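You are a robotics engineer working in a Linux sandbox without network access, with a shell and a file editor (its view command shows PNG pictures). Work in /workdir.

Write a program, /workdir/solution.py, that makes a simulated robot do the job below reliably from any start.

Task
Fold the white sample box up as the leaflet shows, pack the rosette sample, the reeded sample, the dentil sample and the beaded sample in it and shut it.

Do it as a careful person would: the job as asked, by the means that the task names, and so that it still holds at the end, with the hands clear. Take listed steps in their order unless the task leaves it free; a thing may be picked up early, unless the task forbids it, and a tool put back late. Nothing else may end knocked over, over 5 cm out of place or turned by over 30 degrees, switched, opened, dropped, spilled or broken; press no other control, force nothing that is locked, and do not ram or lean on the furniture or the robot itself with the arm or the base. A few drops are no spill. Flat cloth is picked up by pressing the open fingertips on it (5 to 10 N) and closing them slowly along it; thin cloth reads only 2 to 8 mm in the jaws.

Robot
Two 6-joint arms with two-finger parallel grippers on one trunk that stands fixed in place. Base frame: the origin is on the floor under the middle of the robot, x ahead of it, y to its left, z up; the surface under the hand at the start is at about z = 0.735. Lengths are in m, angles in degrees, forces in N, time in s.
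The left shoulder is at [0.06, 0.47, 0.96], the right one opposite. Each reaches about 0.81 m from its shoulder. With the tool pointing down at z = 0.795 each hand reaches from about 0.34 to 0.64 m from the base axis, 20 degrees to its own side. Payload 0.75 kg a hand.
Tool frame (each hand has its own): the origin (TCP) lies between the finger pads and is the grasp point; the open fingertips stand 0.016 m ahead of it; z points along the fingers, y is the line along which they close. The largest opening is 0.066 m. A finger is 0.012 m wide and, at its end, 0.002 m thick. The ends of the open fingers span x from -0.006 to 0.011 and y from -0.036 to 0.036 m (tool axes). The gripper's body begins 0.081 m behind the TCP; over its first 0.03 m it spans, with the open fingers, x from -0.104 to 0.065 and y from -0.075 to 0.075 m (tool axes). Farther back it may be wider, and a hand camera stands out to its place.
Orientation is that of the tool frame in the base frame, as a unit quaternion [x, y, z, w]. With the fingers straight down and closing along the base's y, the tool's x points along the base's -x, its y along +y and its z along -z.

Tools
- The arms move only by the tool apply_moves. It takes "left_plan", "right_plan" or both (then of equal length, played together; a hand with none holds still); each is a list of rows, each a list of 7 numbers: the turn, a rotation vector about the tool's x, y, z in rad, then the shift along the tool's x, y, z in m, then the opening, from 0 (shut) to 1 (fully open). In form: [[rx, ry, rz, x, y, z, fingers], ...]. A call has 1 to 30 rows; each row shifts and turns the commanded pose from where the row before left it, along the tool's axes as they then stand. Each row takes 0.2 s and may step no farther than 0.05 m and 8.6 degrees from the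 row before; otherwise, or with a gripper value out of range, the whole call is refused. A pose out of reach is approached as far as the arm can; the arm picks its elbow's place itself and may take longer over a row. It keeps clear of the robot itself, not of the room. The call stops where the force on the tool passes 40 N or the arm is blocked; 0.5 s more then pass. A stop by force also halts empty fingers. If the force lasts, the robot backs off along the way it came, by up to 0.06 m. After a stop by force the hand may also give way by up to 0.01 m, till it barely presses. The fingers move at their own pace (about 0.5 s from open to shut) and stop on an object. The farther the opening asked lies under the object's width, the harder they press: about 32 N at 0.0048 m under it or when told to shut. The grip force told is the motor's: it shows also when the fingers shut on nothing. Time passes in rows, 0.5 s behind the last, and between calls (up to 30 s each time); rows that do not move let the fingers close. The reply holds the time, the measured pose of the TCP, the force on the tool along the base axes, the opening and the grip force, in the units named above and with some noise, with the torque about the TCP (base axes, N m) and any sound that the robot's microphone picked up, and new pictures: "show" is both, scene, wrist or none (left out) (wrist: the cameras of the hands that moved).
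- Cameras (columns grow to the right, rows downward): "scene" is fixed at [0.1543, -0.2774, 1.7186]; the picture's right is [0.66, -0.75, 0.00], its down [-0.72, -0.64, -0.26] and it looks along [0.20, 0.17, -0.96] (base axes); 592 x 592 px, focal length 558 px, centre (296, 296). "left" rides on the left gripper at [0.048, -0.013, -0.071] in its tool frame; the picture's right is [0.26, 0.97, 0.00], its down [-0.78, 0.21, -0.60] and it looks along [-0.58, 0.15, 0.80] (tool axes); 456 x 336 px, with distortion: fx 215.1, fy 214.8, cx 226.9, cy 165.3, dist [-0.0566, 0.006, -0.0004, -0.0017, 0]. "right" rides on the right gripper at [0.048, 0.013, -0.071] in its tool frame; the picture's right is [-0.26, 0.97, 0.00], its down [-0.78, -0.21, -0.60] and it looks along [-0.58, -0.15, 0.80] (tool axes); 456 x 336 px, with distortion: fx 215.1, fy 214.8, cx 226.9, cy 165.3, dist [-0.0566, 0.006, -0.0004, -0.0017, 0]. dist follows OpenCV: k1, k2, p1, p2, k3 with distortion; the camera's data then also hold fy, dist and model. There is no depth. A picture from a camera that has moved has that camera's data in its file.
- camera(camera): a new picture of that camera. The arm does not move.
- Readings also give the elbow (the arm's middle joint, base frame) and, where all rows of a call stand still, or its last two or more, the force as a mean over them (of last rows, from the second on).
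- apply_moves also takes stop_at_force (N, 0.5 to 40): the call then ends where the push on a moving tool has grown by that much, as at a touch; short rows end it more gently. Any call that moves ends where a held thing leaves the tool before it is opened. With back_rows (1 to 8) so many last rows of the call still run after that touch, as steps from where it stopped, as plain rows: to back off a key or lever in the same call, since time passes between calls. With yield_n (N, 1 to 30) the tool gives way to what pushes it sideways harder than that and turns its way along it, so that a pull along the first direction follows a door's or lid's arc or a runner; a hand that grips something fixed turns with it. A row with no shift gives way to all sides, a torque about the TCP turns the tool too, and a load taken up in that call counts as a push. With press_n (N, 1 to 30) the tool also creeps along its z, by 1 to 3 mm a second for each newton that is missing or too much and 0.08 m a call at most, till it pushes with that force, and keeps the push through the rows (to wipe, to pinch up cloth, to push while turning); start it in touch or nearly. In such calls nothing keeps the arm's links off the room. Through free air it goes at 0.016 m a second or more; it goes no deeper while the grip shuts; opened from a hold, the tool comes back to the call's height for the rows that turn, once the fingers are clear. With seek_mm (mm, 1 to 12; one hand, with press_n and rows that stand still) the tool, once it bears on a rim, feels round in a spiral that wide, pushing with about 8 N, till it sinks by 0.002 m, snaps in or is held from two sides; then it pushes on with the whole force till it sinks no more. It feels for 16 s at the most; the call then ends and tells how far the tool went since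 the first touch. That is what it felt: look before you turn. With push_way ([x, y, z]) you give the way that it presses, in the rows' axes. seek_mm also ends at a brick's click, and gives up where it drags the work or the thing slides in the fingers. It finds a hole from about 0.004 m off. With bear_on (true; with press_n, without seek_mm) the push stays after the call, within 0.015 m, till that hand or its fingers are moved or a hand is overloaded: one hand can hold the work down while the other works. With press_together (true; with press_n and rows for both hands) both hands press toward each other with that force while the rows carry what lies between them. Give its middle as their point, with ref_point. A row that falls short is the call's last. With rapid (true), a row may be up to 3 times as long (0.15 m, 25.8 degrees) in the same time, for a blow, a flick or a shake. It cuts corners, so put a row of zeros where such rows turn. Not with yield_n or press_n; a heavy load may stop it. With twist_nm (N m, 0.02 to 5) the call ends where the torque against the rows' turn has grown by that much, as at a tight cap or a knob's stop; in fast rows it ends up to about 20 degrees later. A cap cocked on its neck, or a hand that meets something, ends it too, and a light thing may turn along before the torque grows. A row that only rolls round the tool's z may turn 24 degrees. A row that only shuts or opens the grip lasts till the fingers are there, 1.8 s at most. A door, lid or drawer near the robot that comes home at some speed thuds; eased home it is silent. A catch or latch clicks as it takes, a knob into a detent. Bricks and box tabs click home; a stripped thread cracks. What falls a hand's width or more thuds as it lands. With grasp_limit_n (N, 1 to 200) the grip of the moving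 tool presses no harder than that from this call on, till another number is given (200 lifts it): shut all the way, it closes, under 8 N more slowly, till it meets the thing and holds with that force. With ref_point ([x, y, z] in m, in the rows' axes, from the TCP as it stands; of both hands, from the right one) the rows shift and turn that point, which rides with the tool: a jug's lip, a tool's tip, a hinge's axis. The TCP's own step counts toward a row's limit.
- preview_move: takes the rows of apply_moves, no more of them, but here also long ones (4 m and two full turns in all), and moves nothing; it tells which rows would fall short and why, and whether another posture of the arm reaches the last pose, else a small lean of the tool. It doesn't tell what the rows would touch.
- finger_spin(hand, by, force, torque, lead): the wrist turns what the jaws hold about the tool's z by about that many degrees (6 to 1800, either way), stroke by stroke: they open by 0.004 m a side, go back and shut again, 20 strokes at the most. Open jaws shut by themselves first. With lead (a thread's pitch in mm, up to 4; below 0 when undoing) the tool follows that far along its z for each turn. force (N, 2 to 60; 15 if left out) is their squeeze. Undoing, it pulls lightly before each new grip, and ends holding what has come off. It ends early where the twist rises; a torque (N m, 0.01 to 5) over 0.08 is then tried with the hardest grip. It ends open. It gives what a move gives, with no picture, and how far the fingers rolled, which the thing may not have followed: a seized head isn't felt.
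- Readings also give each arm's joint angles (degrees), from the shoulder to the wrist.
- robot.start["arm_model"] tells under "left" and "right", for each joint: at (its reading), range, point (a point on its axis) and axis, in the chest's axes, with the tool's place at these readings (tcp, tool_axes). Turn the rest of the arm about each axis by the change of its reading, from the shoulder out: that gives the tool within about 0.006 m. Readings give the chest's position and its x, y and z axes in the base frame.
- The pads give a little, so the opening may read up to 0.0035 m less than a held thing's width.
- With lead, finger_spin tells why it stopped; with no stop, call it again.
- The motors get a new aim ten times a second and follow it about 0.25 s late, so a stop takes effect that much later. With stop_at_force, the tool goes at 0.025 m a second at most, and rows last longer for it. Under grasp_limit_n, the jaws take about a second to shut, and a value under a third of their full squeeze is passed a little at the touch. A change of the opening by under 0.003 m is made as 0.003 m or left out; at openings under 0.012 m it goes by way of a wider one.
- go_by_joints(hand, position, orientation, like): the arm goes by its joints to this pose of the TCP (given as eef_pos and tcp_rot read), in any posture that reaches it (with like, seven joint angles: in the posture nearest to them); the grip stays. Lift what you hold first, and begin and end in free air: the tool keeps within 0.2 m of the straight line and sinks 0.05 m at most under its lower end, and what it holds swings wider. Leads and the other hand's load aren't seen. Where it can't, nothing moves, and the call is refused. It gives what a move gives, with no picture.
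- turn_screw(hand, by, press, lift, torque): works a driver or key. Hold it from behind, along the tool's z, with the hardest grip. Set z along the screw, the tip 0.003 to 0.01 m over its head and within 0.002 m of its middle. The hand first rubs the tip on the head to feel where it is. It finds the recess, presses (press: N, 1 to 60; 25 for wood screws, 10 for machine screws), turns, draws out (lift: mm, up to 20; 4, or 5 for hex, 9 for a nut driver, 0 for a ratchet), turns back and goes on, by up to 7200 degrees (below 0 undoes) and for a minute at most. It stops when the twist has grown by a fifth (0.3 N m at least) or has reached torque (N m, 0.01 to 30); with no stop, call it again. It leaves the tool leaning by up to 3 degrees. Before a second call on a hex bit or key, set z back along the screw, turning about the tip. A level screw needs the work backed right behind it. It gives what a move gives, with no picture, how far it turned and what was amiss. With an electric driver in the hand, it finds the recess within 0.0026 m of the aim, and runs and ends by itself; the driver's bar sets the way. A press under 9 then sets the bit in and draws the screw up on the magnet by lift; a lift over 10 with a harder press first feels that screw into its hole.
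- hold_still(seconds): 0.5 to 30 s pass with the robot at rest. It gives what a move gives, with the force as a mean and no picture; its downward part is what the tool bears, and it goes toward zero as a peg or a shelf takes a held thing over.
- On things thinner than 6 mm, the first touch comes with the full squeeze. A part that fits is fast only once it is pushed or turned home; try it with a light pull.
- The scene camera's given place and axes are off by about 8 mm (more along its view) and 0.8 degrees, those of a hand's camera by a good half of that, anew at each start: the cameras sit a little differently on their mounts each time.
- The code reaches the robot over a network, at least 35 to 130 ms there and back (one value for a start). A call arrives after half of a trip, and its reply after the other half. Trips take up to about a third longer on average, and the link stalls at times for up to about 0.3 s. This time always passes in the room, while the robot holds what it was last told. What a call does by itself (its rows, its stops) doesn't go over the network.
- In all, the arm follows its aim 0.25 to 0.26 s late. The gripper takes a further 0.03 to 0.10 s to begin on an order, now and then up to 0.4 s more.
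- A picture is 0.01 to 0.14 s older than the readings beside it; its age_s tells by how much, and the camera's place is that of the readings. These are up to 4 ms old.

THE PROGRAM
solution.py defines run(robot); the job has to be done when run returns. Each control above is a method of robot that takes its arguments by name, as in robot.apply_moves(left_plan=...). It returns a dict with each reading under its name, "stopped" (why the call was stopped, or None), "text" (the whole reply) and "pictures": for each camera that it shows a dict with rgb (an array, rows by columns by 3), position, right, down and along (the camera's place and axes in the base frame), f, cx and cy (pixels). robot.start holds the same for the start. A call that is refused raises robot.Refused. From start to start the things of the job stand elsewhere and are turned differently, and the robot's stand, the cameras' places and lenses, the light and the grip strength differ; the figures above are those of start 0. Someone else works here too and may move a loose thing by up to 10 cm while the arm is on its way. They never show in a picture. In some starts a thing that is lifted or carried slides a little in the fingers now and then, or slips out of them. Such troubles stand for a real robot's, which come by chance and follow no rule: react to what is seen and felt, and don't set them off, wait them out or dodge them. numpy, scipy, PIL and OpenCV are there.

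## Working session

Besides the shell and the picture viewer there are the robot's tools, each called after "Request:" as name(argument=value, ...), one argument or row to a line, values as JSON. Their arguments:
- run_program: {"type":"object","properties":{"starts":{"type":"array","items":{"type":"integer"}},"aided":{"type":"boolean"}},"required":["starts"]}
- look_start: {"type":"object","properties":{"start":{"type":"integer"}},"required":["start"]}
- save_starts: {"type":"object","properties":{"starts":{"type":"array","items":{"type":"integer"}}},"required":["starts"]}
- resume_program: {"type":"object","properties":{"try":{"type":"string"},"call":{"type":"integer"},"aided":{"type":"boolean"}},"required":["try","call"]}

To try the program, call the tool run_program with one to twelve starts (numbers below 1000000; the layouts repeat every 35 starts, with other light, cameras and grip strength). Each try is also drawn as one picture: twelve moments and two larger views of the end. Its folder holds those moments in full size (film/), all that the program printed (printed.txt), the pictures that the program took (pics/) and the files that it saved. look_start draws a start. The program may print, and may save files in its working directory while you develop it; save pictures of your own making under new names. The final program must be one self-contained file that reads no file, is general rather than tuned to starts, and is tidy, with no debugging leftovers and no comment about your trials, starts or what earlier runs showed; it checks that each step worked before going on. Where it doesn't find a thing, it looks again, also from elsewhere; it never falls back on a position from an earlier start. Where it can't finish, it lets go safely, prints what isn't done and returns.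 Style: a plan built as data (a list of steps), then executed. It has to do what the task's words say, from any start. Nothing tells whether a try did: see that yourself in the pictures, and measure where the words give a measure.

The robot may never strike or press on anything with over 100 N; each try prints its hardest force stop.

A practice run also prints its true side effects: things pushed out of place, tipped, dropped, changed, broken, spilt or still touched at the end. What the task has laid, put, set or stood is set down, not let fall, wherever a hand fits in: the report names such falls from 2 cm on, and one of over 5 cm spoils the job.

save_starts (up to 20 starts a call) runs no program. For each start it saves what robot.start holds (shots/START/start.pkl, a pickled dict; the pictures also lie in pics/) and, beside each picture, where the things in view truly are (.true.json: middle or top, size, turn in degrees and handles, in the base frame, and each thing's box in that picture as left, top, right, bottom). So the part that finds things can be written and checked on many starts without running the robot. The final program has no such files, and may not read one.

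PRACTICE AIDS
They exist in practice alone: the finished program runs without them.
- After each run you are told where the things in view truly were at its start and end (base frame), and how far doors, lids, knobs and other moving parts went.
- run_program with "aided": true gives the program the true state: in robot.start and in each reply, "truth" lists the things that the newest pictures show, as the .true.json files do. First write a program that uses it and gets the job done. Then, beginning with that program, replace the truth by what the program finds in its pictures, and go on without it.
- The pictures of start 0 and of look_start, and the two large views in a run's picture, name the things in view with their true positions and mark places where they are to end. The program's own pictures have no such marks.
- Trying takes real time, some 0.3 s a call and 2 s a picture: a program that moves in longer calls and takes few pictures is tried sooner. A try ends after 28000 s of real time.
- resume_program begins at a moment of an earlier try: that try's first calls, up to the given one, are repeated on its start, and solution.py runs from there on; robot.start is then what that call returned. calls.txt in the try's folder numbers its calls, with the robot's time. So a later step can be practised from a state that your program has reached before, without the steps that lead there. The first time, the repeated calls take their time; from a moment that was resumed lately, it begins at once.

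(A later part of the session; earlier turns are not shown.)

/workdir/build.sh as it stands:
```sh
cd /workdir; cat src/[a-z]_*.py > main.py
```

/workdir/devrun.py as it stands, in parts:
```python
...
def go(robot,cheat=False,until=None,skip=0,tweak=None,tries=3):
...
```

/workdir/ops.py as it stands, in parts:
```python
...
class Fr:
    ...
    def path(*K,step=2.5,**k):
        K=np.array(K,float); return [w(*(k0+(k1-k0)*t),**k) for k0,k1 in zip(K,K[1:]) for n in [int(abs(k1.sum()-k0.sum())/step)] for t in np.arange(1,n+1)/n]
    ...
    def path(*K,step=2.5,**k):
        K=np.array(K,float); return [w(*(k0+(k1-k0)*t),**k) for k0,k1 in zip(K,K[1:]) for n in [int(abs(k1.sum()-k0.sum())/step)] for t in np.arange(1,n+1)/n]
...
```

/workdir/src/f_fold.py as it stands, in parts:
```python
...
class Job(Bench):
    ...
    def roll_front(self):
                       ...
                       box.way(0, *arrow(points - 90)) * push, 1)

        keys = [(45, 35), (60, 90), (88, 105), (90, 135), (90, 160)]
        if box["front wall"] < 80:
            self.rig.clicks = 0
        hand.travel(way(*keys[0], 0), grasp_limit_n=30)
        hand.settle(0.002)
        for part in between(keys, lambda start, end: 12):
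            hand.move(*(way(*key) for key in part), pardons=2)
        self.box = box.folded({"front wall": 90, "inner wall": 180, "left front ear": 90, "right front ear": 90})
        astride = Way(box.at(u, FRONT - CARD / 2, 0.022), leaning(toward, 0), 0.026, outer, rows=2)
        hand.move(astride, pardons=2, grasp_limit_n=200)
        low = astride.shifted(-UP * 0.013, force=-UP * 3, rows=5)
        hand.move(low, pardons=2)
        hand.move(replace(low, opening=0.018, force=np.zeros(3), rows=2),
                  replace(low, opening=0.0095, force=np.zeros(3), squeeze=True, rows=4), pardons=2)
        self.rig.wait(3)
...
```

```bash
cd /workdir; cat src/a_base.py
```

```text
"""Fold the white sample box as the leaflet shows, pack the four samples in it and shut it.

Lengths are in metres, angles in degrees (joint vectors in radians), forces in newtons.
The box's own frame has its origin under the middle of its base, u to its right, v toward the lid
and z up. Every hinge's angle is 0 in the flat blank and 90 in the finished box.
"""
import re
from collections import Counter, namedtuple
from contextlib import contextmanager, suppress
from copy import copy
from dataclasses import dataclass, field, replace
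from itertools import product

import cv2
import numpy as np
from scipy import ndimage
from scipy.optimize import approx_fprime
from scipy.spatial import cKDTree
from scipy.spatial.transform import Rotation

TABLE = 0.735
CARD = 0.003
WIDEST = 0.066
UP = np.array([0.0, 0.0, 1.0])


class Trouble(Exception):
    """Something did not go as it should; the step may be tried again."""


class Slipped(Trouble):
    """What the jaws held has left them."""


# ---------------------------------------------------------------------------------- geometry

def wrap(angle):
    return (angle + 180) % 360 - 180


def arrow(angle):
    """Unit vector in a plane."""
    return np.array([np.cos(np.radians(angle)), np.sin(np.radians(angle))])


def heading(azimuth):
    """Level unit vector."""
    return np.append(arrow(azimuth), 0)


def spin(axis, radians):
    """Rotation matrix about a unit axis."""
    x, y, z = axis
    k = np.array([[0, -z, y], [z, 0, -x], [-y, x, 0]])
    return np.eye(3) + np.sin(radians) * k + (1 - np.cos(radians)) * k @ k


def yawed(angle):
    return spin(UP, np.radians(angle))


def rotvec(matrix):
    return Rotation.from_matrix(matrix).as_rotvec()


def turned(vector):
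    return Rotation.from_rotvec(vector).as_matrix()


def steps(start, end, count):
    """Even steps from start (left out) to end."""
    return np.linspace(start, end, max(1, int(count)) + 1)[1:]


def tool(jaw, lean=0.0, toward=None):
    """Axes of a tool that points down, closes along azimuth jaw and leans toward an azimuth."""
    toward = jaw if toward is None else toward
    tilt = spin(heading(toward + 90), np.radians(lean))
    return tilt @ yawed(jaw - 90) @ np.diag([-1.0, 1.0, -1.0])


def outer_finger(azimuth):
    """Which finger (+1 or -1) of a leaning() tool stands toward the azimuth."""
    return 1 if abs(wrap(azimuth - 90)) <= 90 else -1


def leaning(azimuth, lean):
    """Axes of a tool that closes along an azimuth and leans toward it, its bracket ahead."""
    return tool(azimuth if outer_finger(azimuth) > 0 else azimuth + 180, lean, azimuth)


# ------------------------------------------------------------------------------------ motion

JOINTS = [0, 1, 3, 4, 5, 6]                                 # the readings that are real joints
SLACK = np.radians([0.13, 0.7, 0.3, 0.15, 0.3, 0.23])       # lag of each joint from friction
SLACK_GAIN = np.radians(0.065)                              # and more of it for each N m of load
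DROOP = np.radians([0, 0.19, 0.15, 0.65, 0.5, 0])           # for each N m of the arm's own weight
STIFFNESS = np.array([100.0, 140, 200, 40, 80, 20])         # N m per radian
FINGERTIP, PALM = np.array([0.0035, 0.0, 0.016]), np.array([-0.02, 0.0, -0.12])


class Arm:
    """Kinematics of one arm."""

    def __init__(self, start, side):
        model, chest = start["arm_model"][side], np.array(start["chest position"])
        axes = np.array(model["axis"])[JOINTS]
        self.axes = axes / np.linalg.norm(axes, axis=1, keepdims=True)
        self.points = np.array(model["point"])[JOINTS] + chest
        self.rest = np.radians(model["at"])[JOINTS]
        self.limits = np.radians(np.array(model["range"])[JOINTS])
        self.limits[2, 0] = np.radians(18)          # the robot can't steer an arm that is nearly stretched
        self.tcp = np.array(model["tcp"]) + chest
        self.tool = Rotation.from_matrix(np.array(model["tool_axes"]).T).as_matrix()

    def corrected(self, error):
        """The arm as it truly is, given its joints' zero errors and the shift and tilt of its foot."""
        true, tilt, foot = copy(self), turned(error[9:12]), self.points[0]
        true.rest, true.axes, true.tool = self.rest - error[:6], self.axes @ tilt.T, tilt @ self.tool
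        true.points, true.tcp = ((at - foot) @ tilt.T + foot + error[6:9] for at in (self.points, self.tcp))
        return true

    def forward(self, joints):
        """Place of the TCP, axes of the tool and the Jacobian."""
        turn, shift, axes, points = np.eye(3), np.zeros(3), [], []
        for axis, point, angle in zip(self.axes, self.points, joints - self.rest):
            axes.append(turn @ axis)
            points.append(turn @ point + shift)
            own = spin(axis, angle)
            shift, turn = shift + turn @ (point - own @ point), turn @ own
        place = turn @ self.tcp + shift
        return place, turn @ self.tool, np.hstack([np.cross(axes, place - points), axes]).T

    def inverse(self, place, axes, joints):
        """Joints near the given ones that reach a pose, or come close to it at the end of the reach."""
        weights = np.array([1, 1, 1, 0.15, 0.15, 0.15])
        for _ in range(30):
            at, frame, jacobian = self.forward(joints)
            error, jacobian = np.append(place - at, rotvec(axes @ frame.T)) * weights, jacobian * weights[:, None]
            miss = np.linalg.norm(error)
            if miss < 1e-5:
                break
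            step = np.linalg.solve(jacobian.T @ jacobian + (0.2 * miss + 1e-8) * np.eye(6), jacobian.T @ error)
            joints = joints + step
        if miss > 0.03:
            raise Trouble("a place is out of reach")
        return joints

    def torques(self, joints, force, point):
        """What the joints bear of a force on a point of the tool."""
        _, axes, jacobian = self.forward(joints)
        return jacobian.T @ np.append(force, np.cross(axes @ point, force))

    def own_weight(self, joints):
        return self.torques(joints, -UP * 9, PALM) + np.eye(6)[1] * 4 * np.sin(joints[1] + 0.2)

    def margin(self, joints):
        """Degrees left to the nearest joint limit."""
        return np.degrees(min((joints - self.limits[:, 0]).min(), (self.limits[:, 1] - joints).min()))


@dataclass
class Way:
    """Where a fingertip is to be: that of finger +1 or -1, or with 0 the middle between them."""
    point: np.ndarray
    axes: np.ndarray
    opening: float = 0.0
    finger: int = 0
    force: np.ndarray = field(default_factory=lambda: np.zeros(3))
    rows: int = 0               # rows to get there in; 0 takes as many as the distance asks for
    squeeze: bool = False       # order the jaws shut, though they stand at the opening

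    @property
    def tip(self):
        return FINGERTIP + [0, self.finger * self.opening / 2, 0]

    @property
    def tcp(self):
        return self.point - self.axes @ self.tip

    def shifted(self, by, **changes):
        return replace(self, point=self.point + by, **changes)

    def backed(self, distance, **changes):
        """Drawn back along the fingers."""
        return self.shifted(-self.axes[:, 2] * distance, **changes)


Command = namedtuple("Command", "place axes order")         # a pose of the TCP as it is read, and the jaws' order


def in_rows(starts, queue):
    """Split the hands' commands into steps that are short enough for one row each."""
    for ends in queue:
        moves = [(start, end.place - start.place, rotvec(start.axes.T @ end.axes), end.order)
                 for start, end in zip(starts, ends)]
        count = max(max(np.linalg.norm(shift) / 0.049, np.degrees(np.linalg.norm(turn)) / 8.5)
                    for _, shift, turn, _ in moves) + 1
        for t in steps(0, 1, count):
            yield [Command(start.place + shift * t, start.axes @ turned(turn * t), order)
                   for start, shift, turn, order in moves]
        starts = ends


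def row_between(start, end):
    return [*rotvec(start.axes.T @ end.axes).tolist(), *(start.axes.T @ (end.place - start.place)).tolist(), end.order]


class Hand:
    """One arm, moved in true coordinates with its friction, sag and zero errors taken out."""

    def __init__(self, rig, side):
        self.rig, self.side = rig, side
        self.sign = 1 if side == "left" else -1
        self.arm = self.true = Arm(rig.reply, side)         # as it is read, and as it is
        self.mount = np.zeros(6)                            # shift and turn of the camera from its told place
        self.sag = np.zeros(6)
        self.tip, self.order = FINGERTIP, 1.0
        self.parked = self.unsure = False
        self.sent = self.holding(self.joints())
        self.unstrain()

    def reading(self, name):
        return self.rig.reply[f"{self.side}_{name}"]

    @property
    def opening(self):
        return self.reading("opening")

    def joints(self):
        """The read joint angles, refined by the finer reading of the TCP."""
        joints = np.radians(self.reading("joint angles"))[JOINTS]
        place, _, jacobian = self.arm.forward(joints)
        linear = jacobian[:3]
        miss = np.array(self.reading("eef_pos")) - place
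        return joints + linear.T @ np.linalg.solve(linear @ linear.T + 0.01 * np.eye(3), miss)

    def pose(self, joints):
        return self.true.forward(joints)[:2]

    def fingertip(self, joints=None):
        place, axes = self.pose(self.joints() if joints is None else joints)
        return place + axes @ self.tip

    def aimed(self):
        """The present aim, as a way without force."""
        place, axes = self.pose(self.aim)
        return Way(place + axes @ FINGERTIP, axes, self.order * WIDEST)

    def holding(self, joints):
        """The command that holds the arm in a posture against its weight alone."""
        return Command(*self.arm.forward(joints - DROOP * self.arm.own_weight(joints) - self.sag)[:2], self.order)

    def unstrain(self):
        """From now on aim at where the hand is."""
        self.aim, self.drift, self.extra, self.force = self.joints(), np.zeros(6), np.zeros(6), np.zeros(3)
        self.order = self.sent.order

    def follow(self, place, axes, joints):
        joints = self.true.inverse(place, axes, joints)
        if self.arm.margin(joints) < -20:
            raise Trouble("a place lies beyond the joints' limits")
        return joints

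    def posture(self, way):
        """Joints that reach a way with the elbow up and the wrist not flipped."""
        arm = self.true
        shoulder, elbow, wrist = arm.points[[1, 2, 4]]
        length = np.linalg.norm(elbow - shoulder) + np.linalg.norm(wrist - elbow)

        def bearing(point):
            x, y, z = reach = point - shoulder
            slope = np.arccos(min(0.99, np.linalg.norm(reach) / length))
            return np.array([-self.sign * np.arctan2(y, x), -np.arctan2(z, np.hypot(x, y)) - slope, 2 * slope])

        goal = way.tcp + way.axes @ arm.tool.T @ (wrist - arm.tcp)
        joints = np.append(arm.rest[:3] + bearing(goal) - bearing(wrist), np.zeros(3))
        turn = Rotation.from_matrix(arm.forward(joints)[1].T @ way.axes)
        joints[3:] = turn.as_euler("ZYZ") * [-self.sign, 1, -self.sign]
        return self.follow(way.tcp, way.axes, joints)

    def margin(self, ways):
        """Degrees left to the joints' limits along a path; negative where it can't be followed."""
        try:
            path = [self.posture(ways[0])]
            for way in ways[1:]:
                path.append(self.follow(way.tcp, way.axes, path[-1]))
        except Trouble:
            return -20.0
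        return min(self.arm.margin(joints) - 2000 * np.linalg.norm(self.pose(joints)[0] - way.tcp)
                   for joints, way in zip(path, ways))

    def command(self, joints, order, force):
        """The command that brings the joints to an aim and makes the fingertip push with a force."""
        joints = np.clip(joints, *(self.arm.limits + [0.02, -0.02]).T)
        self.drift = np.clip(self.drift + (joints - self.aim) / np.radians(0.04), -1, 1)
        self.aim, self.order, self.force, self.parked = joints, float(np.clip(order, 0, 1)), force, False
        friction = (SLACK + SLACK_GAIN * np.abs(self.arm.own_weight(joints))) * self.drift
        return self.holding(joints + friction + self.arm.torques(joints, force, self.tip) / STIFFNESS + self.extra)

    def commands_to(self, way, stride=0.02):
        """Commands that take the fingertip straight to a way."""
        self.tip = way.tip
        start, frame = self.fingertip(self.aim), self.pose(self.aim)[1]
        turn, order, force = rotvec(frame.T @ way.axes), self.order, self.force
        count = way.rows or np.ceil(max(np.linalg.norm(way.point - start) / stride,
                                        np.degrees(np.linalg.norm(turn)) / 6))
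        commands = []
        for t in steps(0, 1, count):
            axes = frame @ turned(turn * t)
            joints = self.follow(start + (way.point - start) * t - axes @ way.tip, axes, self.aim)
            shut = way.squeeze or not way.opening
            commands.append(self.command(joints, 0 if shut else order + (way.opening / WIDEST - order) * t,
                                         force + (way.force - force) * t))
        return commands

    def move(self, *ways, stride=0.02, free=False, **options):
        """Go through ways. After a move in free air the arm's sag is measured anew."""
        if free:
            self.extra = np.zeros(6)
        with self.rig.planning(self):
            commands = [command for way in ways for command in self.commands_to(way, stride)]
        self.rig.play({self: commands}, **options)
        if free:
            self.learn_sag()

    def learn_sag(self):
        error = self.joints() - self.aim
        if np.abs(error).max() < np.radians(1.2):
            self.sag = self.sag + 0.2 * error

    def settle(self, within=0.0012):
        """Nudge the joints till the fingertip is where it should be; one that turns back stays short."""
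        for _ in range(4):
            if np.linalg.norm(self.fingertip() - self.fingertip(self.aim)) < within:
                return
            error = self.aim - self.joints()
            off = np.abs(error) > np.radians([0.05, 0.06, 0.07, 0.12, 0.12, 0.5])
            nudge = error * off * np.where(np.sign(error) * self.drift > 0.5, 1, -0.5)
            self.extra = np.clip(self.extra + nudge, -0.02, 0.02)
            self.drift = np.where(off, np.sign(error), self.drift)
            self.rig.play({self: [self.command(self.aim, self.order, self.force)]})

    def travel(self, way, height=0.11, **options):
        """Draw back to a height over the table, cross over and come down along the fingers."""
        def raised(low):
            return low.backed(max(0, TABLE + height - low.point[2]) / max(0.5, -low.axes[2, 2]), rows=0)

        self.lift()
        self.extra = np.zeros(6)
        with self.rig.planning(self):
            commands = self.commands_to(raised(self.aimed()), 0.03)
            top, start, order = raised(way), self.aim, self.order
            end = self.posture(top)
            count = max(np.degrees(np.abs(end - start).max()) / 7,
                        np.linalg.norm(top.point - self.fingertip(start)) / 0.035) + 1
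            commands += [self.command(start + (end - start) * t, order + (way.opening / WIDEST - order) * t,
                                      np.zeros(3)) for t in steps(0, 1, count)]
            commands += self.commands_to(replace(way, rows=0), 0.025)
        self.rig.play({self: commands}, **options)
        self.learn_sag()

    def approach(self, way, over=0.03, **options):
        """Travel to a way near a surface, slowly at the end, and settle there."""
        self.travel(way.shifted(UP * over), **options)
        self.move(way, stride=0.008, free=True)
        self.settle()

    def press(self, point, axes, force):
        """Set the shut fingertips on a point and bear down on it."""
        way = Way(point, axes, rows=3)
        self.travel(way.shifted(UP * 0.03))
        self.move(way.shifted(UP * 0.006, rows=0), stride=0.008, free=True)
        self.settle(0.002)
        self.move(way, replace(way, force=-UP * force))

    @property
    def pressing(self):
        return self.force[2] < -4

    def lift(self, height=0.02):
        """Come off what the hand bears on, in one row so as not to drag it."""
        if self.pressing:
            way = self.aimed()
            outward = (way.point - self.arm.points[1]) * [1, 1, 0]
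            self.move(way.shifted(UP * height + outward / np.linalg.norm(outward) * 0.006, rows=1))

    @property
    def rest(self):
        return Way(np.array([0.33, 0.3 * self.sign, TABLE + 0.19]), tool(90), WIDEST)

    def park(self, height=0.11):
        if not self.parked:
            self.travel(self.rest, height)
            self.parked = True
        if self.unsure:
            self.start()

    def start(self):
        """Go to rest by the joints, from when on the commanded pose is known exactly."""
        joints = self.posture(self.rest)
        place, axes, _ = self.arm.forward(joints)
        self.rig.take(self.rig.robot.go_by_joints(
            hand=self.side, position=place.tolist(), orientation=Rotation.from_matrix(axes).as_quat().tolist(),
            like=np.insert(np.degrees(joints), 2, 0).tolist()))
        self.drift, self.aim, self.sent = np.sign(joints - self.aim), joints, Command(place, axes, self.order)
        self.parked, self.unsure = True, False


class Rig:
    """The link to the robot, with its latest reply."""

    def __init__(self, robot):
        self.robot, self.reply = robot, robot.start
        self.clicks = 0
        self.left, self.right = Hand(self, "left"), Hand(self, "right")

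    def other(self, hand):
        return self.right if hand is self.left else self.left

    @contextmanager
    def planning(self, *hands):
        """Leave the hands as they were if their moves can't be planned."""
        before = [dict(vars(hand)) for hand in hands]
        try:
            yield
        except Trouble:
            for hand, state in zip(hands, before):
                vars(hand).update(state)
            raise

    def take(self, reply):
        self.reply = reply
        self.clicks += sum(line.count("click") for line in re.findall(r"heard:.*", reply["text"]))

    def wait(self, seconds):
        self.take(self.robot.hold_still(seconds=seconds))

    def send(self, hands, rows, options):
        """Make one call, and tell how many of its rows ran and whether the last of them fell short."""
        self.take(self.robot.apply_moves(**options, **{
            f"{hand.side}_plan": list(map(row_between, (hand.sent, *commands), commands))
            for hand, commands in zip(hands, zip(*rows))}))
        short = re.search(r"(\w+) hand out of reach.*?row (\d+).*?short by ([\d.]+) m", self.reply["text"])
        stopped = self.reply["stopped"]
        done = int((re.findall(r"row (\d+)", stopped) or [1])[0] if stopped else short[2] if short else len(rows))
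        for hand, commands in zip(hands, zip(*rows)):
            before, hand.sent = (hand.sent, *commands)[done - 1:done + 1]
            if short and short[1] == hand.side:
                back = before.place - hand.sent.place
                share = min(1, float(short[3]) / (np.linalg.norm(back) + 1e-9))
                hand.sent, hand.unsure = hand.sent._replace(place=hand.sent.place + back * share), True
        return done, bool(short)

    def play(self, plans, pardons=0, **options):
        """Send one hand or both through commands. A stop raises Trouble, but it is pardoned so many
        times if the robot only believes that it has lost something."""
        total = max(len(commands) for commands in plans.values())
        padded = (commands + commands[-1:] * (total - len(commands)) for commands in plans.values())
        queue = list(in_rows([hand.sent for hand in plans], zip(*padded)))
        while queue:
            done, short = self.send(list(plans), queue[:30], options)
            queue = queue[done:]
            if self.reply["stopped"]:
                return self.after_stop(dict(zip(plans, zip(*queue))), pardons)
            if short:
                return self.after_falling_short(plans)

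    def after_stop(self, left_over, pardons):
        """At a stop the robot commands both hands to stay where they are."""
        stopped, hands = self.reply["stopped"], (self.left, self.right)
        slipped = "held thing" in stopped
        plans = {hand: list(left_over.get(hand, [hand.sent])) for hand in hands}
        for hand in hands:
            hand.unsure, hand.sent = True, hand.holding(hand.joints())._replace(order=hand.sent.order)
        if slipped and pardons:
            return self.play(plans, pardons - 1)
        for hand in hands:
            hand.unstrain()
        raise (Slipped if slipped else Trouble)(stopped)

    @staticmethod
    def after_falling_short(plans):
        if any(np.linalg.norm(hand.sent.place - commands[-1].place) > 0.012 for hand, commands in plans.items()):
            for hand in plans:
                hand.unstrain()
            raise Trouble("an arm can't get to its place")

    def together(self, left_ways, right_ways):
        with self.planning(self.left, self.right):
            plans = {hand: [command for way in ways for command in hand.commands_to(way)]
                     for hand, ways in ((self.left, left_ways), (self.right, right_ways))}
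        self.play(plans)
```

```bash
cd /workdir; sed -i 's/hand.move(\*(way(\*key) for key in part), pardons=2)/hand.move(*(way(*key) for key in part), pardons=3)/' src/f_fold.py; grep -n "pardons=3" src/f_fold.py; sh build.sh; cat > solution.py <<'E'
import sys,os; sys.path.insert(0,'/workdir')
import devrun
def tw(M,job,P):
    k=int(os.path.basename(os.getcwd()).split('start')[1].split('_')[0])
    if k==60: job.eyes=[job.left,job.right,None]
    if k==110: job.eyes=[job.right,None,job.left]
def run(robot): devrun.go(robot,cheat=False,until=3,tweak=tw)
E
cat src/c_vision.py
```

```text
205:            hand.move(*(way(*key) for key in part), pardons=3)


# ------------------------------------------------------------------------------------ vision

def sample(image, pixels):
    """Values of an image at the nearest pixels; 0 outside it."""
    x, y = np.rint(pixels).astype(int).T
    inside = (x >= 0) & (y >= 0) & (x < image.shape[1]) & (y < image.shape[0])
    return (image[y * inside, x * inside].T * inside).T


@dataclass(frozen=True)
class Camera:
    place: np.ndarray
    axes: np.ndarray            # columns: right, down, along
    focal: np.ndarray
    centre: np.ndarray
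    size: tuple                 # rows, columns
    dist: tuple = (0.0,) * 5

    def nudged(self, change):
        """Shifted and turned a little, in the base frame's axes."""
        return replace(self, place=self.place + change[:3], axes=turned(change[3:6]) @ self.axes)

    def project(self, points):
        local = (points - self.place) @ self.axes
        x, y = np.clip(local[..., :2] / np.maximum(local[..., 2:], 0.001), -3, 3).T
        k1, k2, p1, p2, k3 = self.dist
        r = np.minimum(x * x + y * y, 4)
        swell = 1 + r * (k1 + r * (k2 + r * k3))
        return np.array([x * swell + 2 * p1 * x * y + p2 * (r + 2 * x * x),
                         y * swell + p1 * (r + 2 * y * y) + 2 * p2 * x * y]).T * self.focal + self.centre

    def cover(self, box):
        """Masks of what the box covers, and of what its unlit faces do."""
        points, _, unlit = box.rim(self.place)
        pixels, masks = np.rint(self.project(points) * 16).astype(np.int32), np.zeros((2, *self.size), np.uint8)
        for panel, dark in enumerate(unlit):
            for mask in masks[:1 + dark]:
                cv2.fillPoly(mask, [pixels[RIM_PANEL == panel]], 1, shift=4)
        return masks.view(bool)

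    def silhouette(self, box):
        """Which rim points stand against the background, their pixels and their outward normals.
        Unlit faces take the table's colour, so their outline is left out."""
        (points, ways, unlit), (covered, dark) = box.rim(self.place), self.cover(box)
        pixels = self.project(points)
        along = self.project(points + ways * 0.001) - pixels
        normals = along[:, ::-1] * [-1, 1] / (np.linalg.norm(along, axis=1, keepdims=True) + 1e-9)
        clear = sample(~covered, pixels + 2 * normals) & sample(~covered, pixels + 4 * normals)
        chosen = np.nonzero(clear & ~unlit[RIM_PANEL] & ~sample(dark, pixels - normals))[0]
        return chosen, pixels[chosen], normals[chosen]


class View:
    """A picture, with its pixels told apart as card or wood."""

    def __init__(self, picture, hand=None):
        rgb = cv2.GaussianBlur(np.asarray(picture["rgb"], np.float32), (0, 0), 0.8) + 2
        self.hand = hand
        axes = np.array([picture[name] for name in ("right", "down", "along")]).T
        self.told = Camera(np.array(picture["position"]), Rotation.from_matrix(axes).as_matrix(),
                           np.array([picture["f"], picture.get("fy", picture["f"])]),
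                           np.array([picture["cx"], picture["cy"]]) - 0.5,
                           rgb.shape[:2], tuple(picture.get("dist", Camera.dist)))
        self.joints = hand and hand.joints()
        self.colour = np.float32(rgb / self.wood_colour(rgb))
        red, _, blue = np.moveaxis(self.colour, 2, 0)
        paleness = np.log(blue / red)
        sheen = self.local_mean(paleness, (np.abs(paleness) < 0.32) & (red > 0.3))
        self.card = (paleness > np.maximum(0.25, sheen + 0.18)) & (blue > 0.6)
        self.wood = (np.abs(paleness - sheen) < 0.16) & (red > 0.3)
        self.edges, self.normals = self.find_edges(blue - red)
        self.trees = {}

    @staticmethod
    def wood_colour(rgb):
        """The table is the broad warm thing in every picture."""
        pixels = rgb[::3, ::3].reshape(-1, 3)
        pixels = pixels[pixels[:, 0] > 0.45 * np.percentile(pixels[:, 0], 90)]
        ratio = pixels[:, 2] / pixels[:, 0]
        return np.median(pixels[ratio < np.percentile(ratio, 15) * 1.2], axis=0)

    @staticmethod
    def local_mean(values, mask):
        total, count = (cv2.GaussianBlur(np.float32(part), (0, 0), 20) for part in (values * mask, mask))
        return total / (count + 0.03)

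    def find_edges(self, pale):
        """Points where card meets wood, finer than a pixel, with their normals toward the wood."""
        slope = np.dstack([cv2.Sobel(pale, cv2.CV_32F, *order) / 8 for order in ((1, 0), (0, 1))])
        steep = np.linalg.norm(slope, axis=2)
        y, x = np.nonzero(steep[3:-3, 3:-3] > 0.04) + np.array([[3], [3]])
        points, normals = np.column_stack([x, y]), -slope[y, x] / steep[y, x, None]
        before, here, after = (ndimage.map_coordinates(steep, (points + d * normals).T[::-1], order=1)
                               for d in (-1, 0, 1))
        points = points + normals * (0.5 * (before - after) / np.minimum(before - 2 * here + after, -1e-6))[:, None]
        keep = ((here >= before) & (here > after) & sample(self.card, points - 2 * normals)
                & (sample(self.wood, points + 2.5 * normals) | sample(self.wood, points + 4 * normals)))
        return points[keep], normals[keep]

    def nearest_edges(self, pixels, normals, weight):
        """For each pixel the nearest edge point that faces much the same way, and how far off it is."""
        if weight not in self.trees:
            self.trees[weight] = cKDTree(np.hstack([self.edges, self.normals * weight]))
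        gaps, nearest = self.trees[weight].query(np.hstack([pixels, normals * weight]))
        return gaps, np.vstack([self.edges, [0, 0]])[nearest]

    def calibrated(self, true_arm, mount):
        """The camera's true place, given the true arm and the camera's own error on its mount."""
        (read, read_axes), (true, true_axes) = (arm.forward(self.joints)[:2] for arm in (self.hand.arm, true_arm))
        turn = true_axes @ read_axes.T
        camera = replace(self.told, place=true + turn @ (self.told.place - read), axes=turn @ self.told.axes)
        return camera.nudged(np.append(true_axes @ mount[:3], true_axes @ mount[3:]))

    @property
    def camera(self):
        return self.calibrated(self.hand.true, self.hand.mount) if self.hand else self.told


def against_wood(view, inside):
    """A vote for an outline that has a mask within it and wood round it."""
    return lambda inner, outer: (sample(inside, inner) & sample(view.wood, outer)) - 0.7 * sample(view.wood, inner)


def search(view, vote, points, outward, middle, spans, strides):
    """The pose on a grid at which an outline gets the best votes, and its score."""
    xs, ys, yaws = (m + np.arange(-span, span + stride / 2, stride)
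                    for m, span, stride in zip(middle, (spans[0], *spans), (strides[0], *strides)))
    grid, camera, scores = np.array([(x, y, 0) for x in xs for y in ys]), view.camera, []
    for yaw in yaws:
        inner, outer = (camera.project((grid[:, None] + (points + d * outward) @ yawed(yaw).T).reshape(-1, 3))
                        for d in (-1, 1))
        scores.append(vote(inner, outer).reshape(len(grid), -1).mean(axis=1))
    scores = np.array(scores)
    turns, cells = np.nonzero(scores >= scores.max() - 0.02)
    poses, best = np.column_stack([grid[cells, :2], yaws[turns]]), scores[turns, cells].argmax()
    close = (np.abs(poses - poses[best]) < 4.5 * np.array([strides[0], *strides])).all(axis=1)
    return poses[close].mean(axis=0), scores.max()


def search_box(view, box, spans, strides):
    """Look for the box, folded as it is, round where it was."""
    above = Camera(5 * UP, np.diag([1.0, -1, -1]), np.full(2, 2000.0), np.full(2, 200.0), (400, 400))
    model = box.placed((0, 0, 0))
    chosen, _, normals = above.silhouette(model)
    pick = np.linspace(0, len(chosen) - 1, 90).astype(int)
    outward = np.column_stack([normals[pick] * [1, -1], np.zeros(len(pick))]) * max(0.006, strides[0])
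    pose, score = search(view, against_wood(view, view.card), model.rim(above.place)[0][chosen[pick]], outward,
                         box.pose, spans, strides)
    return box.placed(pose), score


def search_shape(view, vote, size, rounded, middle, span, stride):
    """Look for the top of a block or a disc, first coarsely, then finely."""
    if rounded:
        outward = np.array([heading(a) for a in range(0, 360, 10)])
        points = outward * size[0] / 2
    else:
        corners = np.array([(1, -1), (1, 1), (-1, 1), (-1, -1)]) * size[:2] / 2
        points, ways = (np.pad(part, ((0, 0), (0, 1))) for part in dotted(corners, size[0] / 12))
        points, outward = points - ways * (points * ways).sum(axis=1, keepdims=True) * 0.25, np.cross(ways, UP)
    points = points + UP * (TABLE + size[2])
    pose, _ = search(view, vote, points, outward * stride, (*middle[:2], 0),
                     (span, 0 if rounded else 90), (stride, 10))
    return max((search(view, vote, points, outward * stride * 0.45, pose + [0, 0, turn],
                       (1.4 * stride, 0 if rounded else 12), (stride / 5, 1.5)) for turn in (0, 90)),
               key=lambda found: found[1])


def find_tray(view, middle, span):
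    dark = (view.colour[..., 0] < 0.9) & ~view.wood
    return search_shape(view, against_wood(view, dark), TRAY, False, middle, span, 0.012)


def find_sample(view, name, middle, span):
    """A sample has its own tint, and is brighter than what lies round it or else tinted otherwise."""
    kind = SAMPLES[name]
    red, green, blue = np.moveaxis(np.log(cv2.medianBlur(view.colour, 5)), 2, 0)
    off_tint = np.hypot((green - red - kind.tint[0]) / 0.09, (blue - red - kind.tint[1]) / 0.2)
    brightness = np.maximum(red, green)
    likeness, likely = brightness - 0.4 * np.minimum(off_tint, 3), (off_tint < 1.5) & (brightness > -0.8)

    def vote(inner, outer):
        return sample(likely, inner) * np.tanh((sample(likeness, inner) - sample(likeness, outer)) / 0.35)

    return search_shape(view, vote, kind.size + UP * TRAY_FLOOR, kind.rounded, middle, span, 0.006)


def relief(view, pose, half):
    """The pattern of light and shade at the height of a sample's top, so many millimetres round a pose."""
    u, v = np.meshgrid(*(np.arange(-n, n + 1) / 1000 for n in half))
    points = np.dstack([u, v, 0 * u]).reshape(-1, 3) @ yawed(pose[2]).T + [*pose[:2], TABLE + CARD + BLOCK[2]]
    shade = np.log(sample(view.colour[..., 1], view.camera.project(points)) + 0.1).reshape(u.shape)
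    return np.tanh((cv2.GaussianBlur(shade, (0, 0), 0.8) - cv2.GaussianBlur(shade, (0, 0), 3.5)) / 0.08)


def find_relief(view, pattern, middle, span=45):
    """Look for a sample by the pattern on its top, which tells it even from white card."""
    found = []
    for pose in middle + np.outer(range(-30, 31, 5), UP):
        around = relief(view, pose, np.array(pattern.shape[::-1]) // 2 + span)
        _, score, _, pixel = cv2.minMaxLoc(cv2.matchTemplate(around, pattern, cv2.TM_CCOEFF_NORMED))
        found.append((pose + yawed(pose[2]) @ np.append(np.array(pixel) - span, 0) / 1000, score))
    return max(found, key=lambda hit: hit[1])


Fit = namedtuple("Fit", "box camera information matched agreement")


def fit_box(views, box, hinges=(), camera_slack=(0.0004, 0.002), box_slack=(0.02, 5.0), reach=8.0):
    """Pull the box's silhouette onto the pictures' edges: its pose, some hinges and the camera give way."""
    slack = np.repeat([*camera_slack, *box_slack, 5.0], [3, 3, 2, 1, len(hinges)])
    told, state = [view.camera for view in views], np.zeros(len(slack))

    def unpack(state):
        change = state * slack
        angles = {name: box[name] + angle for name, angle in zip(hinges, change[9:])}
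        return [camera.nudged(change) for camera in told], box.placed(box.pose + change[6:9]).folded(angles)

    def misses(state):
        cameras, moved = unpack(state)
        return np.concatenate([((camera.project(moved.rim(camera.place)[0][chosen]) - targets) * normals).sum(axis=1)
                               for camera, (chosen, normals, targets) in zip(cameras, pairs)])

    for within in np.geomspace(reach, 1.0, 9):
        cameras, moved = unpack(state)
        pairs = []
        for view, camera in zip(views, cameras):
            chosen, pixels, normals = camera.silhouette(moved)
            gaps, targets = view.nearest_edges(pixels, normals, 2 * within + 3)
            near = gaps < 2 * within + 1
            pairs.append((chosen[near], normals[near], targets[near]))
        miss = misses(state)
        if len(miss) < 20:
            return Fit(box, told[0], None, 0, 0.0)
        jacobian = np.column_stack([(misses(state + step) - miss) / 0.001 for step in np.eye(len(state)) * 0.001])
        weighted = jacobian.T / (2 * (miss ** 2 + (within / 2) ** 2)) / 4
        information = weighted @ jacobian
        state = state - np.linalg.solve(information + np.eye(len(state)), weighted @ miss + state)
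    cameras, moved = unpack(state)
    matched, wrong = int((np.abs(miss) < 1).sum()), 1
    for view, camera in zip(views, cameras):
        _, pixels, normals = camera.silhouette(moved)
        inside, outside = pixels - 3 * normals, pixels + 3 * normals
        wrong += (sample(view.wood, inside) & sample(camera.cover(moved)[0], pixels - 5 * normals)
                  | sample(view.card, inside) & sample(view.card, outside)).sum()
    return Fit(moved, cameras[0], information / np.outer(slack, slack), matched, matched / (matched + wrong))


def scan_hinges(views, box, ranges, stride):
    """The box with those angles of some hinges whose silhouette the pictures bear out best."""
    cameras = [view.camera for view in views]

    def support(candidate):
        total = 0
        for view, camera in zip(views, cameras):
            gaps = view.nearest_edges(*camera.silhouette(candidate)[1:], 5)[0]
            covered, dark = camera.cover(candidate)
            total += np.maximum(0, 1 - gaps / 5).sum() + 0.2 * (
                np.count_nonzero(covered & ~dark & view.card) + 0.7 * np.count_nonzero(dark & view.card)
                - np.count_nonzero(covered & ~dark & view.wood))
        return total

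    grid = product(*(np.arange(low, high + 1, stride) for low, high in ranges.values()))
    best = max((box.folded(dict(zip(ranges, angles))) for angles in grid), key=support)
    return best if support(best) > support(box) + 4 else box
```

Request:
run_program(
  starts=[63,60,110],
  aided=true,
)

```text
start 63: the program ran to its end; ended at 318 s after 162 calls; force stops 0; side effects: sample tray was pushed out of place; picture: runs/054_start63/film.png
truly, at the start (base frame, m): white sample box middle [0.432, 0.167, 0.736], turned -9.0 degrees; rosette sample middle [0.441, -0.24, 0.748], turned 92.0 degrees; white sample box inside top [0.432, 0.169, 0.738], turned -9.0 degrees; reeded sample middle [0.439, -0.15, 0.748], turned 96.0 degrees; dentil sample middle [0.357, -0.242, 0.748], turned 87.0 degrees; beaded sample middle [0.355, -0.152, 0.748], turned 95.0 degrees; white sample box left front ear middle [0.303, 0.089, 0.736], turned to -0.0 degrees (shut 90.0, open 0.0); white sample box front wall middle [0.417, 0.073, 0.736], turned to -0.0 degrees (shut 90.0, open 0.0); white sample box wall top middle [0.413, 0.047, 0.736], turned to -0.0 degrees (shut 90.0, open 0.0); white sample box inner wall middle [0.409, 0.021, 0.736], turned to 0.0 degrees (shut 90.0, open 0.0); white sample box left side middle [0.318, 0.185, 0.736], turned to 0.0 degrees (shut 90.0, open 0.0); sample tray middle [0.398, -0.196, 0.741], turned 92.0 degrees; white sample box left back ear middle [0.333, 0.278, 0.736], turned to 0.0 degrees (shut 90.0, open 0.0); white sample box right front ear middle [0.531, 0.054, 0.736], turned to -0.0 degrees (shut 90.0, open 0.0); white sample box back wall middle [0.446, 0.262, 0.736], turned to -0.0 degrees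 (shut 90.0, open 0.0); white sample box right side middle [0.546, 0.15, 0.736], turned to 0.0 degrees (shut 90.0, open 0.0)
truly, at the end (base frame, m): white sample box middle [0.32, 0.041, 0.736], turned -90.0 degrees; rosette sample middle [0.464, -0.467, 0.748], turned 92.0 degrees; white sample box inside top [0.322, 0.041, 0.738], turned -90.0 degrees; reeded sample middle [0.461, -0.377, 0.748], turned 96.0 degrees; dentil sample middle [0.38, -0.469, 0.748], turned 87.0 degrees; beaded sample middle [0.377, -0.38, 0.748], turned 95.0 degrees; white sample box left side middle [0.32, 0.156, 0.737], turned to 0.8 degrees (shut 90.0, open 0.0); sample tray middle [0.421, -0.423, 0.741], turned 92.0 degrees; white sample box left back ear middle [0.414, 0.156, 0.737], turned to 0.4 degrees (shut 90.0, open 0.0); white sample box left front ear middle [0.222, 0.156, 0.737], turned to 0.3 degrees (shut 90.0, open 0.0); white sample box right side middle [0.321, -0.074, 0.737], turned to 0.4 degrees (shut 90.0, open 0.0); white sample box right back ear middle [0.415, -0.073, 0.737], turned to 0.6 degrees (shut 90.0, open 0.0); white sample box left lid wing middle [0.508, 0.147, 0.737], turned to 1.0 degrees (shut 90.0, open 0.0); white sample box right front ear middle [0.223, -0.074, 0.737], turned to 0.3 degrees (shut 90.0, open 0.0); white sample box back wall middle [0.415, 0.042, 0.737], turned to 0.0 degrees (shut 90.0, open 0.0); white sample box front wall middle [0.225, 0.041, 0.737], turned to 0.1 degrees (shut 90.0, open 0.0)
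truly, parts that move: white sample box left front ear turns from 90 (shut) to 0 (open) degrees: -0 at the start, -0 to 0.3 on the way, 0.3 at the end; white sample box front wall turns from 90 (shut) to 0 (open) degrees: -0 at the start, -0 to 0.2 on the way, 0.1 at the end; white sample box wall top turns from 90 (shut) to 0 (open) degrees: -0 at the start, -0.1 to -0 on the way, -0.1 at the end; white sample box inner wall turns from 90 (shut) to 0 (open) degrees: 0 at the start, 0 to 0 on the way, 0 at the end; white sample box left side turns from 90 (shut) to 0 (open) degrees: 0 at the start, 0 to 0.8 on the way, 0.8 at the end; white sample box left back ear turns from 90 (shut) to 0 (open) degrees: 0 at the start, 0 to 0.4 on the way, 0.4 at the end; white sample box right front ear turns from 90 (shut) to 0 (open) degrees: -0 at the start, -0 to 0.3 on the way, 0.3 at the end; white sample box back wall turns from 90 (shut) to 0 (open) degrees: -0 at the start, -0.1 to 0.2 on the way, 0 at the end

start 60: the program ran to its end; ended at 333 s after 158 calls; force stops 0; side effects: sample tray was pushed out of place; picture: runs/054_start60/film.png
truly, at the start (base frame, m): white sample box middle [0.368, 0.043, 0.736], turned -11.0 degrees; rosette sample middle [0.357, -0.321, 0.748], turned 11.0 degrees; white sample box inside top [0.368, 0.045, 0.738], turned -11.0 degrees; reeded sample middle [0.446, -0.304, 0.748], turned 15.0 degrees; dentil sample middle [0.342, -0.238, 0.748], turned 6.0 degrees; beaded sample middle [0.43, -0.221, 0.748], turned 14.0 degrees; sample tray middle [0.394, -0.271, 0.741], turned 11.0 degrees; white sample box left side middle [0.255, 0.065, 0.736], turned to 0.0 degrees (shut 90.0, open 0.0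); white sample box left front ear middle [0.236, -0.03, 0.736], turned to -0.0 degrees (shut 90.0, open 0.0); white sample box front wall middle [0.35, -0.05, 0.736], turned to -0.0 degrees (shut 90.0, open 0.0); white sample box left back ear middle [0.273, 0.158, 0.736], turned to 0.0 degrees (shut 90.0, open 0.0); white sample box wall top middle [0.344, -0.077, 0.736], turned to -0.0 degrees (shut 90.0, open 0.0); white sample box back wall middle [0.386, 0.137, 0.736], turned to -0.0 degrees (shut 90.0, open 0.0); white sample box inner wall middle [0.339, -0.102, 0.736], turned to 0.0 degrees (shut 90.0, open 0.0); white sample box right side middle [0.481, 0.021, 0.736], turned to 0.0 degrees (shut 90.0, open 0.0); white sample box left lid wing middle [0.301, 0.248, 0.736], turned to 0.0 degrees (shut 90.0, open 0.0)
truly, at the end (base frame, m): white sample box middle [0.324, 0.031, 0.737], turned -92.0 degrees; rosette sample middle [0.38, -0.476, 0.748], turned 11.0 degrees; white sample box inside top [0.326, 0.031, 0.738], turned -92.0 degrees; reeded sample middle [0.46, -0.421, 0.748], turned 15.0 degrees; dentil sample middle [0.365, -0.393, 0.748], turned 6.0 degrees; beaded sample middle [0.453, -0.377, 0.748], turned 14.0 degrees; sample tray middle [0.416, -0.426, 0.741], turned 11.0 degrees; white sample box left side middle [0.329, 0.146, 0.737], turned to 0.9 degrees (shut 90.0, open 0.0); white sample box left back ear middle [0.424, 0.142, 0.737], turned to 0.5 degrees (shut 90.0, open 0.0); white sample box left front ear middle [0.232, 0.15, 0.737], turned to 0.2 degrees (shut 90.0, open 0.0); white sample box right side middle [0.32, -0.084, 0.737], turned to 0.3 degrees (shut 90.0, open 0.0); white sample box right back ear middle [0.414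, -0.088, 0.737], turned to 0.3 degrees (shut 90.0, open 0.0); white sample box left lid wing middle [0.517, 0.128, 0.737], turned to 1.1 degrees (shut 90.0, open 0.0); white sample box right front ear middle [0.222, -0.08, 0.737], turned to 0.2 degrees (shut 90.0, open 0.0); white sample box right lid wing middle [0.508, -0.081, 0.737], turned to 0.3 degrees (shut 90.0, open 0.0); white sample box back wall middle [0.42, 0.027, 0.737], turned to -0.0 degrees (shut 90.0, open 0.0)
truly, parts that move: white sample box left side turns from 90 (shut) to 0 (open) degrees: 0 at the start, 0 to 0.9 on the way, 0.9 at the end; white sample box left front ear turns from 90 (shut) to 0 (open) degrees: -0 at the start, -0 to 0.3 on the way, 0.2 at the end; white sample box front wall turns from 90 (shut) to 0 (open) degrees: -0 at the start, -0 to 0.3 on the way, 0.1 at the end; white sample box left back ear turns from 90 (shut) to 0 (open) degrees: 0 at the start, 0 to 0.5 on the way, 0.5 at the end; white sample box wall top turns from 90 (shut) to 0 (open) degrees: -0 at the start, -0.1 to -0 on the way, -0 at the end; white sample box back wall turns from 90 (shut) to 0 (open) degrees: -0 at the start, -0.1 to 0.1 on the way, -0 at the end; white sample box inner wall turns from 90 (shut) to 0 (open) degrees: 0 at the start, 0 to 0 on the way, 0 at the end; white sample box right side turns from 90 (shut) to 0 (open) degrees: 0 at the start, 0 to 0.3 on the way, 0.3 at the end

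start 110: the program ran to its end; ended at 285 s after 139 calls; force stops 0; side effects: sample tray was pushed out of place; picture: runs/054_start110/film.png
truly, at the start (base frame, m): white sample box middle [0.247, 0.18, 0.736], turned -103.0 degrees; rosette sample middle [0.379, -0.161, 0.748], turned 140.0 degrees; white sample box inside top [0.248, 0.179, 0.738], turned -103.0 degrees; reeded sample middle [0.31, -0.104, 0.748], turned 144.0 degrees; dentil sample middle [0.325, -0.226, 0.748], turned 135.0 degrees; beaded sample middle [0.256, -0.168, 0.748], turned 143.0 degrees; sample tray middle [0.318, -0.165, 0.741], turned 140.0 degrees; white sample box right back ear middle [0.313, 0.046, 0.736], turned to 0.0 degrees (shut 90.0, open 0.0); white sample box right side middle [0.221, 0.067, 0.736], turned to 0.0 degrees (shut 90.0, open 0.0); white sample box back wall middle [0.339, 0.158, 0.736], turned to -0.0 degrees (shut 90.0, open 0.0); white sample box right lid wing middle [0.406, 0.035, 0.736], turned to 0.0 degrees (shut 90.0, open 0.0); white sample box lid middle [0.427, 0.138, 0.736], turned to -0.0 degrees (shut 90.0, open 0.0); white sample box front wall middle [0.154, 0.201, 0.736], turned to -0.0 degrees (shut 90.0, open 0.0); white sample box left back ear middle [0.365, 0.27, 0.736], turned to 0.0 degrees (shut 90.0, open 0.0); white sample box left side middle [0.272, 0.292, 0.736], turned to 0.0 degrees (shut 90.0, open 0.0); white sample box lid flap middle [0.51, 0.119, 0.736], turned to 0.0 degrees (shut 90.0, open 0.0)
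truly, at the end (base frame, m): white sample box middle [0.323, 0.035, 0.736], turned -90.0 degrees; rosette sample middle [0.478, -0.428, 0.748], turned 140.0 degrees; white sample box inside top [0.325, 0.035, 0.738], turned -90.0 degrees; reeded sample middle [0.409, -0.37, 0.748], turned 144.0 degrees; dentil sample middle [0.424, -0.492, 0.748], turned 135.0 degrees; beaded sample middle [0.355, -0.434, 0.748], turned 143.0 degrees; white sample box left side middle [0.323, 0.15, 0.737], turned to 0.4 degrees (shut 90.0, open 0.0); sample tray middle [0.417, -0.431, 0.741], turned 140.0 degrees; white sample box left back ear middle [0.418, 0.15, 0.737], turned to 0.2 degrees (shut 90.0, open 0.0); white sample box left front ear middle [0.226, 0.15, 0.737], turned to 0.3 degrees (shut 90.0, open 0.0); white sample box right side middle [0.323, -0.08, 0.737], turned to 0.3 degrees (shut 90.0, open 0.0); white sample box left lid wing middle [0.512, 0.139, 0.737], turned to 0.0 degrees (shut 90.0, open 0.0); white sample box right back ear middle [0.418, -0.08, 0.737], turned to 0.2 degrees (shut 90.0, open 0.0); white sample box right front ear middle [0.226, -0.08, 0.737], turned to 0.3 degrees (shut 90.0, open 0.0); white sample box back wall middle [0.418, 0.035, 0.737], turned to 0.0 degrees (shut 90.0, open 0.0); white sample box front wall middle [0.228, 0.035, 0.737], turned to 0.1 degrees (shut 90.0, open 0.0)
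truly, parts that move: white sample box right back ear turns from 90 (shut) to 0 (open) degrees: 0 at the start, 0 to 0.2 on the way, 0.2 at the end; white sample box right side turns from 90 (shut) to 0 (open) degrees: 0 at the start, 0 to 0.3 on the way, 0.3 at the end; white sample box back wall turns from 90 (shut) to 0 (open) degrees: -0 at the start, -0 to 0.1 on the way, 0 at the end; white sample box right lid wing turns from 90 (shut) to 0 (open) degrees: 0 at the start, 0 to 0 on the way, 0 at the end; white sample box lid turns from 90 (shut) to 0 (open) degrees: -0 at the start, -0.1 to -0 on the way, -0 at the end; white sample box front wall turns from 90 (shut) to 0 (open) degrees: -0 at the start, -0 to 0.3 on the way, 0.1 at the end; white sample box left back ear turns from 90 (shut) to 0 (open) degrees: 0 at the start, 0 to 0.2 on the way, 0.2 at the end; white sample box left side turns from 90 (shut) to 0 (open) degrees: 0 at the start, 0 to 0.4 on the way, 0.4 at the end
```

```bash
cd /workdir; for k in 63 60 110; do echo "--- $k"; grep -E '^==|TROUBLE|STOP|BAD|FAILED|FIND|CAL' runs/054_start$k/log.txt | cut -c1-200; cat runs/054_start$k/printed.txt; done
```

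```text
--- 63
== 0 find the blank and calibrate the arms call 0 t0 real0
  FIND ['left', 'right', None] [426.1 162.5  -8.7] ([0.432, 0.167, 0.736], -9.0)
  CAL [ 0.  1.  2.  1.  1.  2.  3.  2.  3.  2. 14.  4.] [434.7 162.7  -8.9]
== 1 draw the tray aside call 42 t88 real91
== 2 lay the blank between the arms call 57 t110 real114
  CAL [ 1.  1.  2.  1.  2.  1.  3.  7.  1.  1. 19.  4.  1.  1.  1.  0.  1.  1.  3.  2.  6.  2. 14.  2.] [322.7  37.7 -89.9]
== end call 162 t318 real346
--- 60
== 0 find the blank and calibrate the arms call 0 t0 real0
  FIND ['right', None, 'left'] [365.1  40.3 -11.5] ([0.368, 0.043, 0.736], -11.0)
  CAL [1. 1. 1. 2. 1. 1. 2. 1. 1. 2. 2. 4.] [368.1  43.9 -10.7]
== 1 draw the tray aside call 50 t124 real118
== 2 lay the blank between the arms call 68 t150 real147
  CAL [1. 2. 2. 1. 3. 2. 6. 1. 3. 3. 2. 6. 1. 2. 4. 2. 1. 1. 1. 2. 1. 3. 4. 1.] [324.7  31.8 -92. ]
== end call 158 t333 real345
--- 110
== 0 find the blank and calibrate the arms call 0 t0 real0
  FIND [None, 'left', 'right'] [221.3 157.5 -97.3] ([0.247, 0.18, 0.736], -103.0)
  CAL [12.  8.  4.  5.  1.  3.  1.  1.  0.  0.  0.] [ 243.2  183.6 -102. ]
== 1 draw the tray aside call 48 t115 real112
== 2 lay the blank between the arms call 66 t140 real138
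  CAL [14. 12.  4.  4.  1.  2.  2.  1.  1.  1.  1.  2.  1.  3.  1.  2.  3.  1.  1.  1.  1.  1.  1.] [321.8  40.3 -89.2]
== end call 139 t285 real292
```

```bash
cd /workdir; cp main.py solution.py; cp main.py /tmp/final_v2.py; awk 'length>120' main.py; python -m pyflakes solution.py 2>&1 | head
```

```text
python3.13: No module named pyflakes
```

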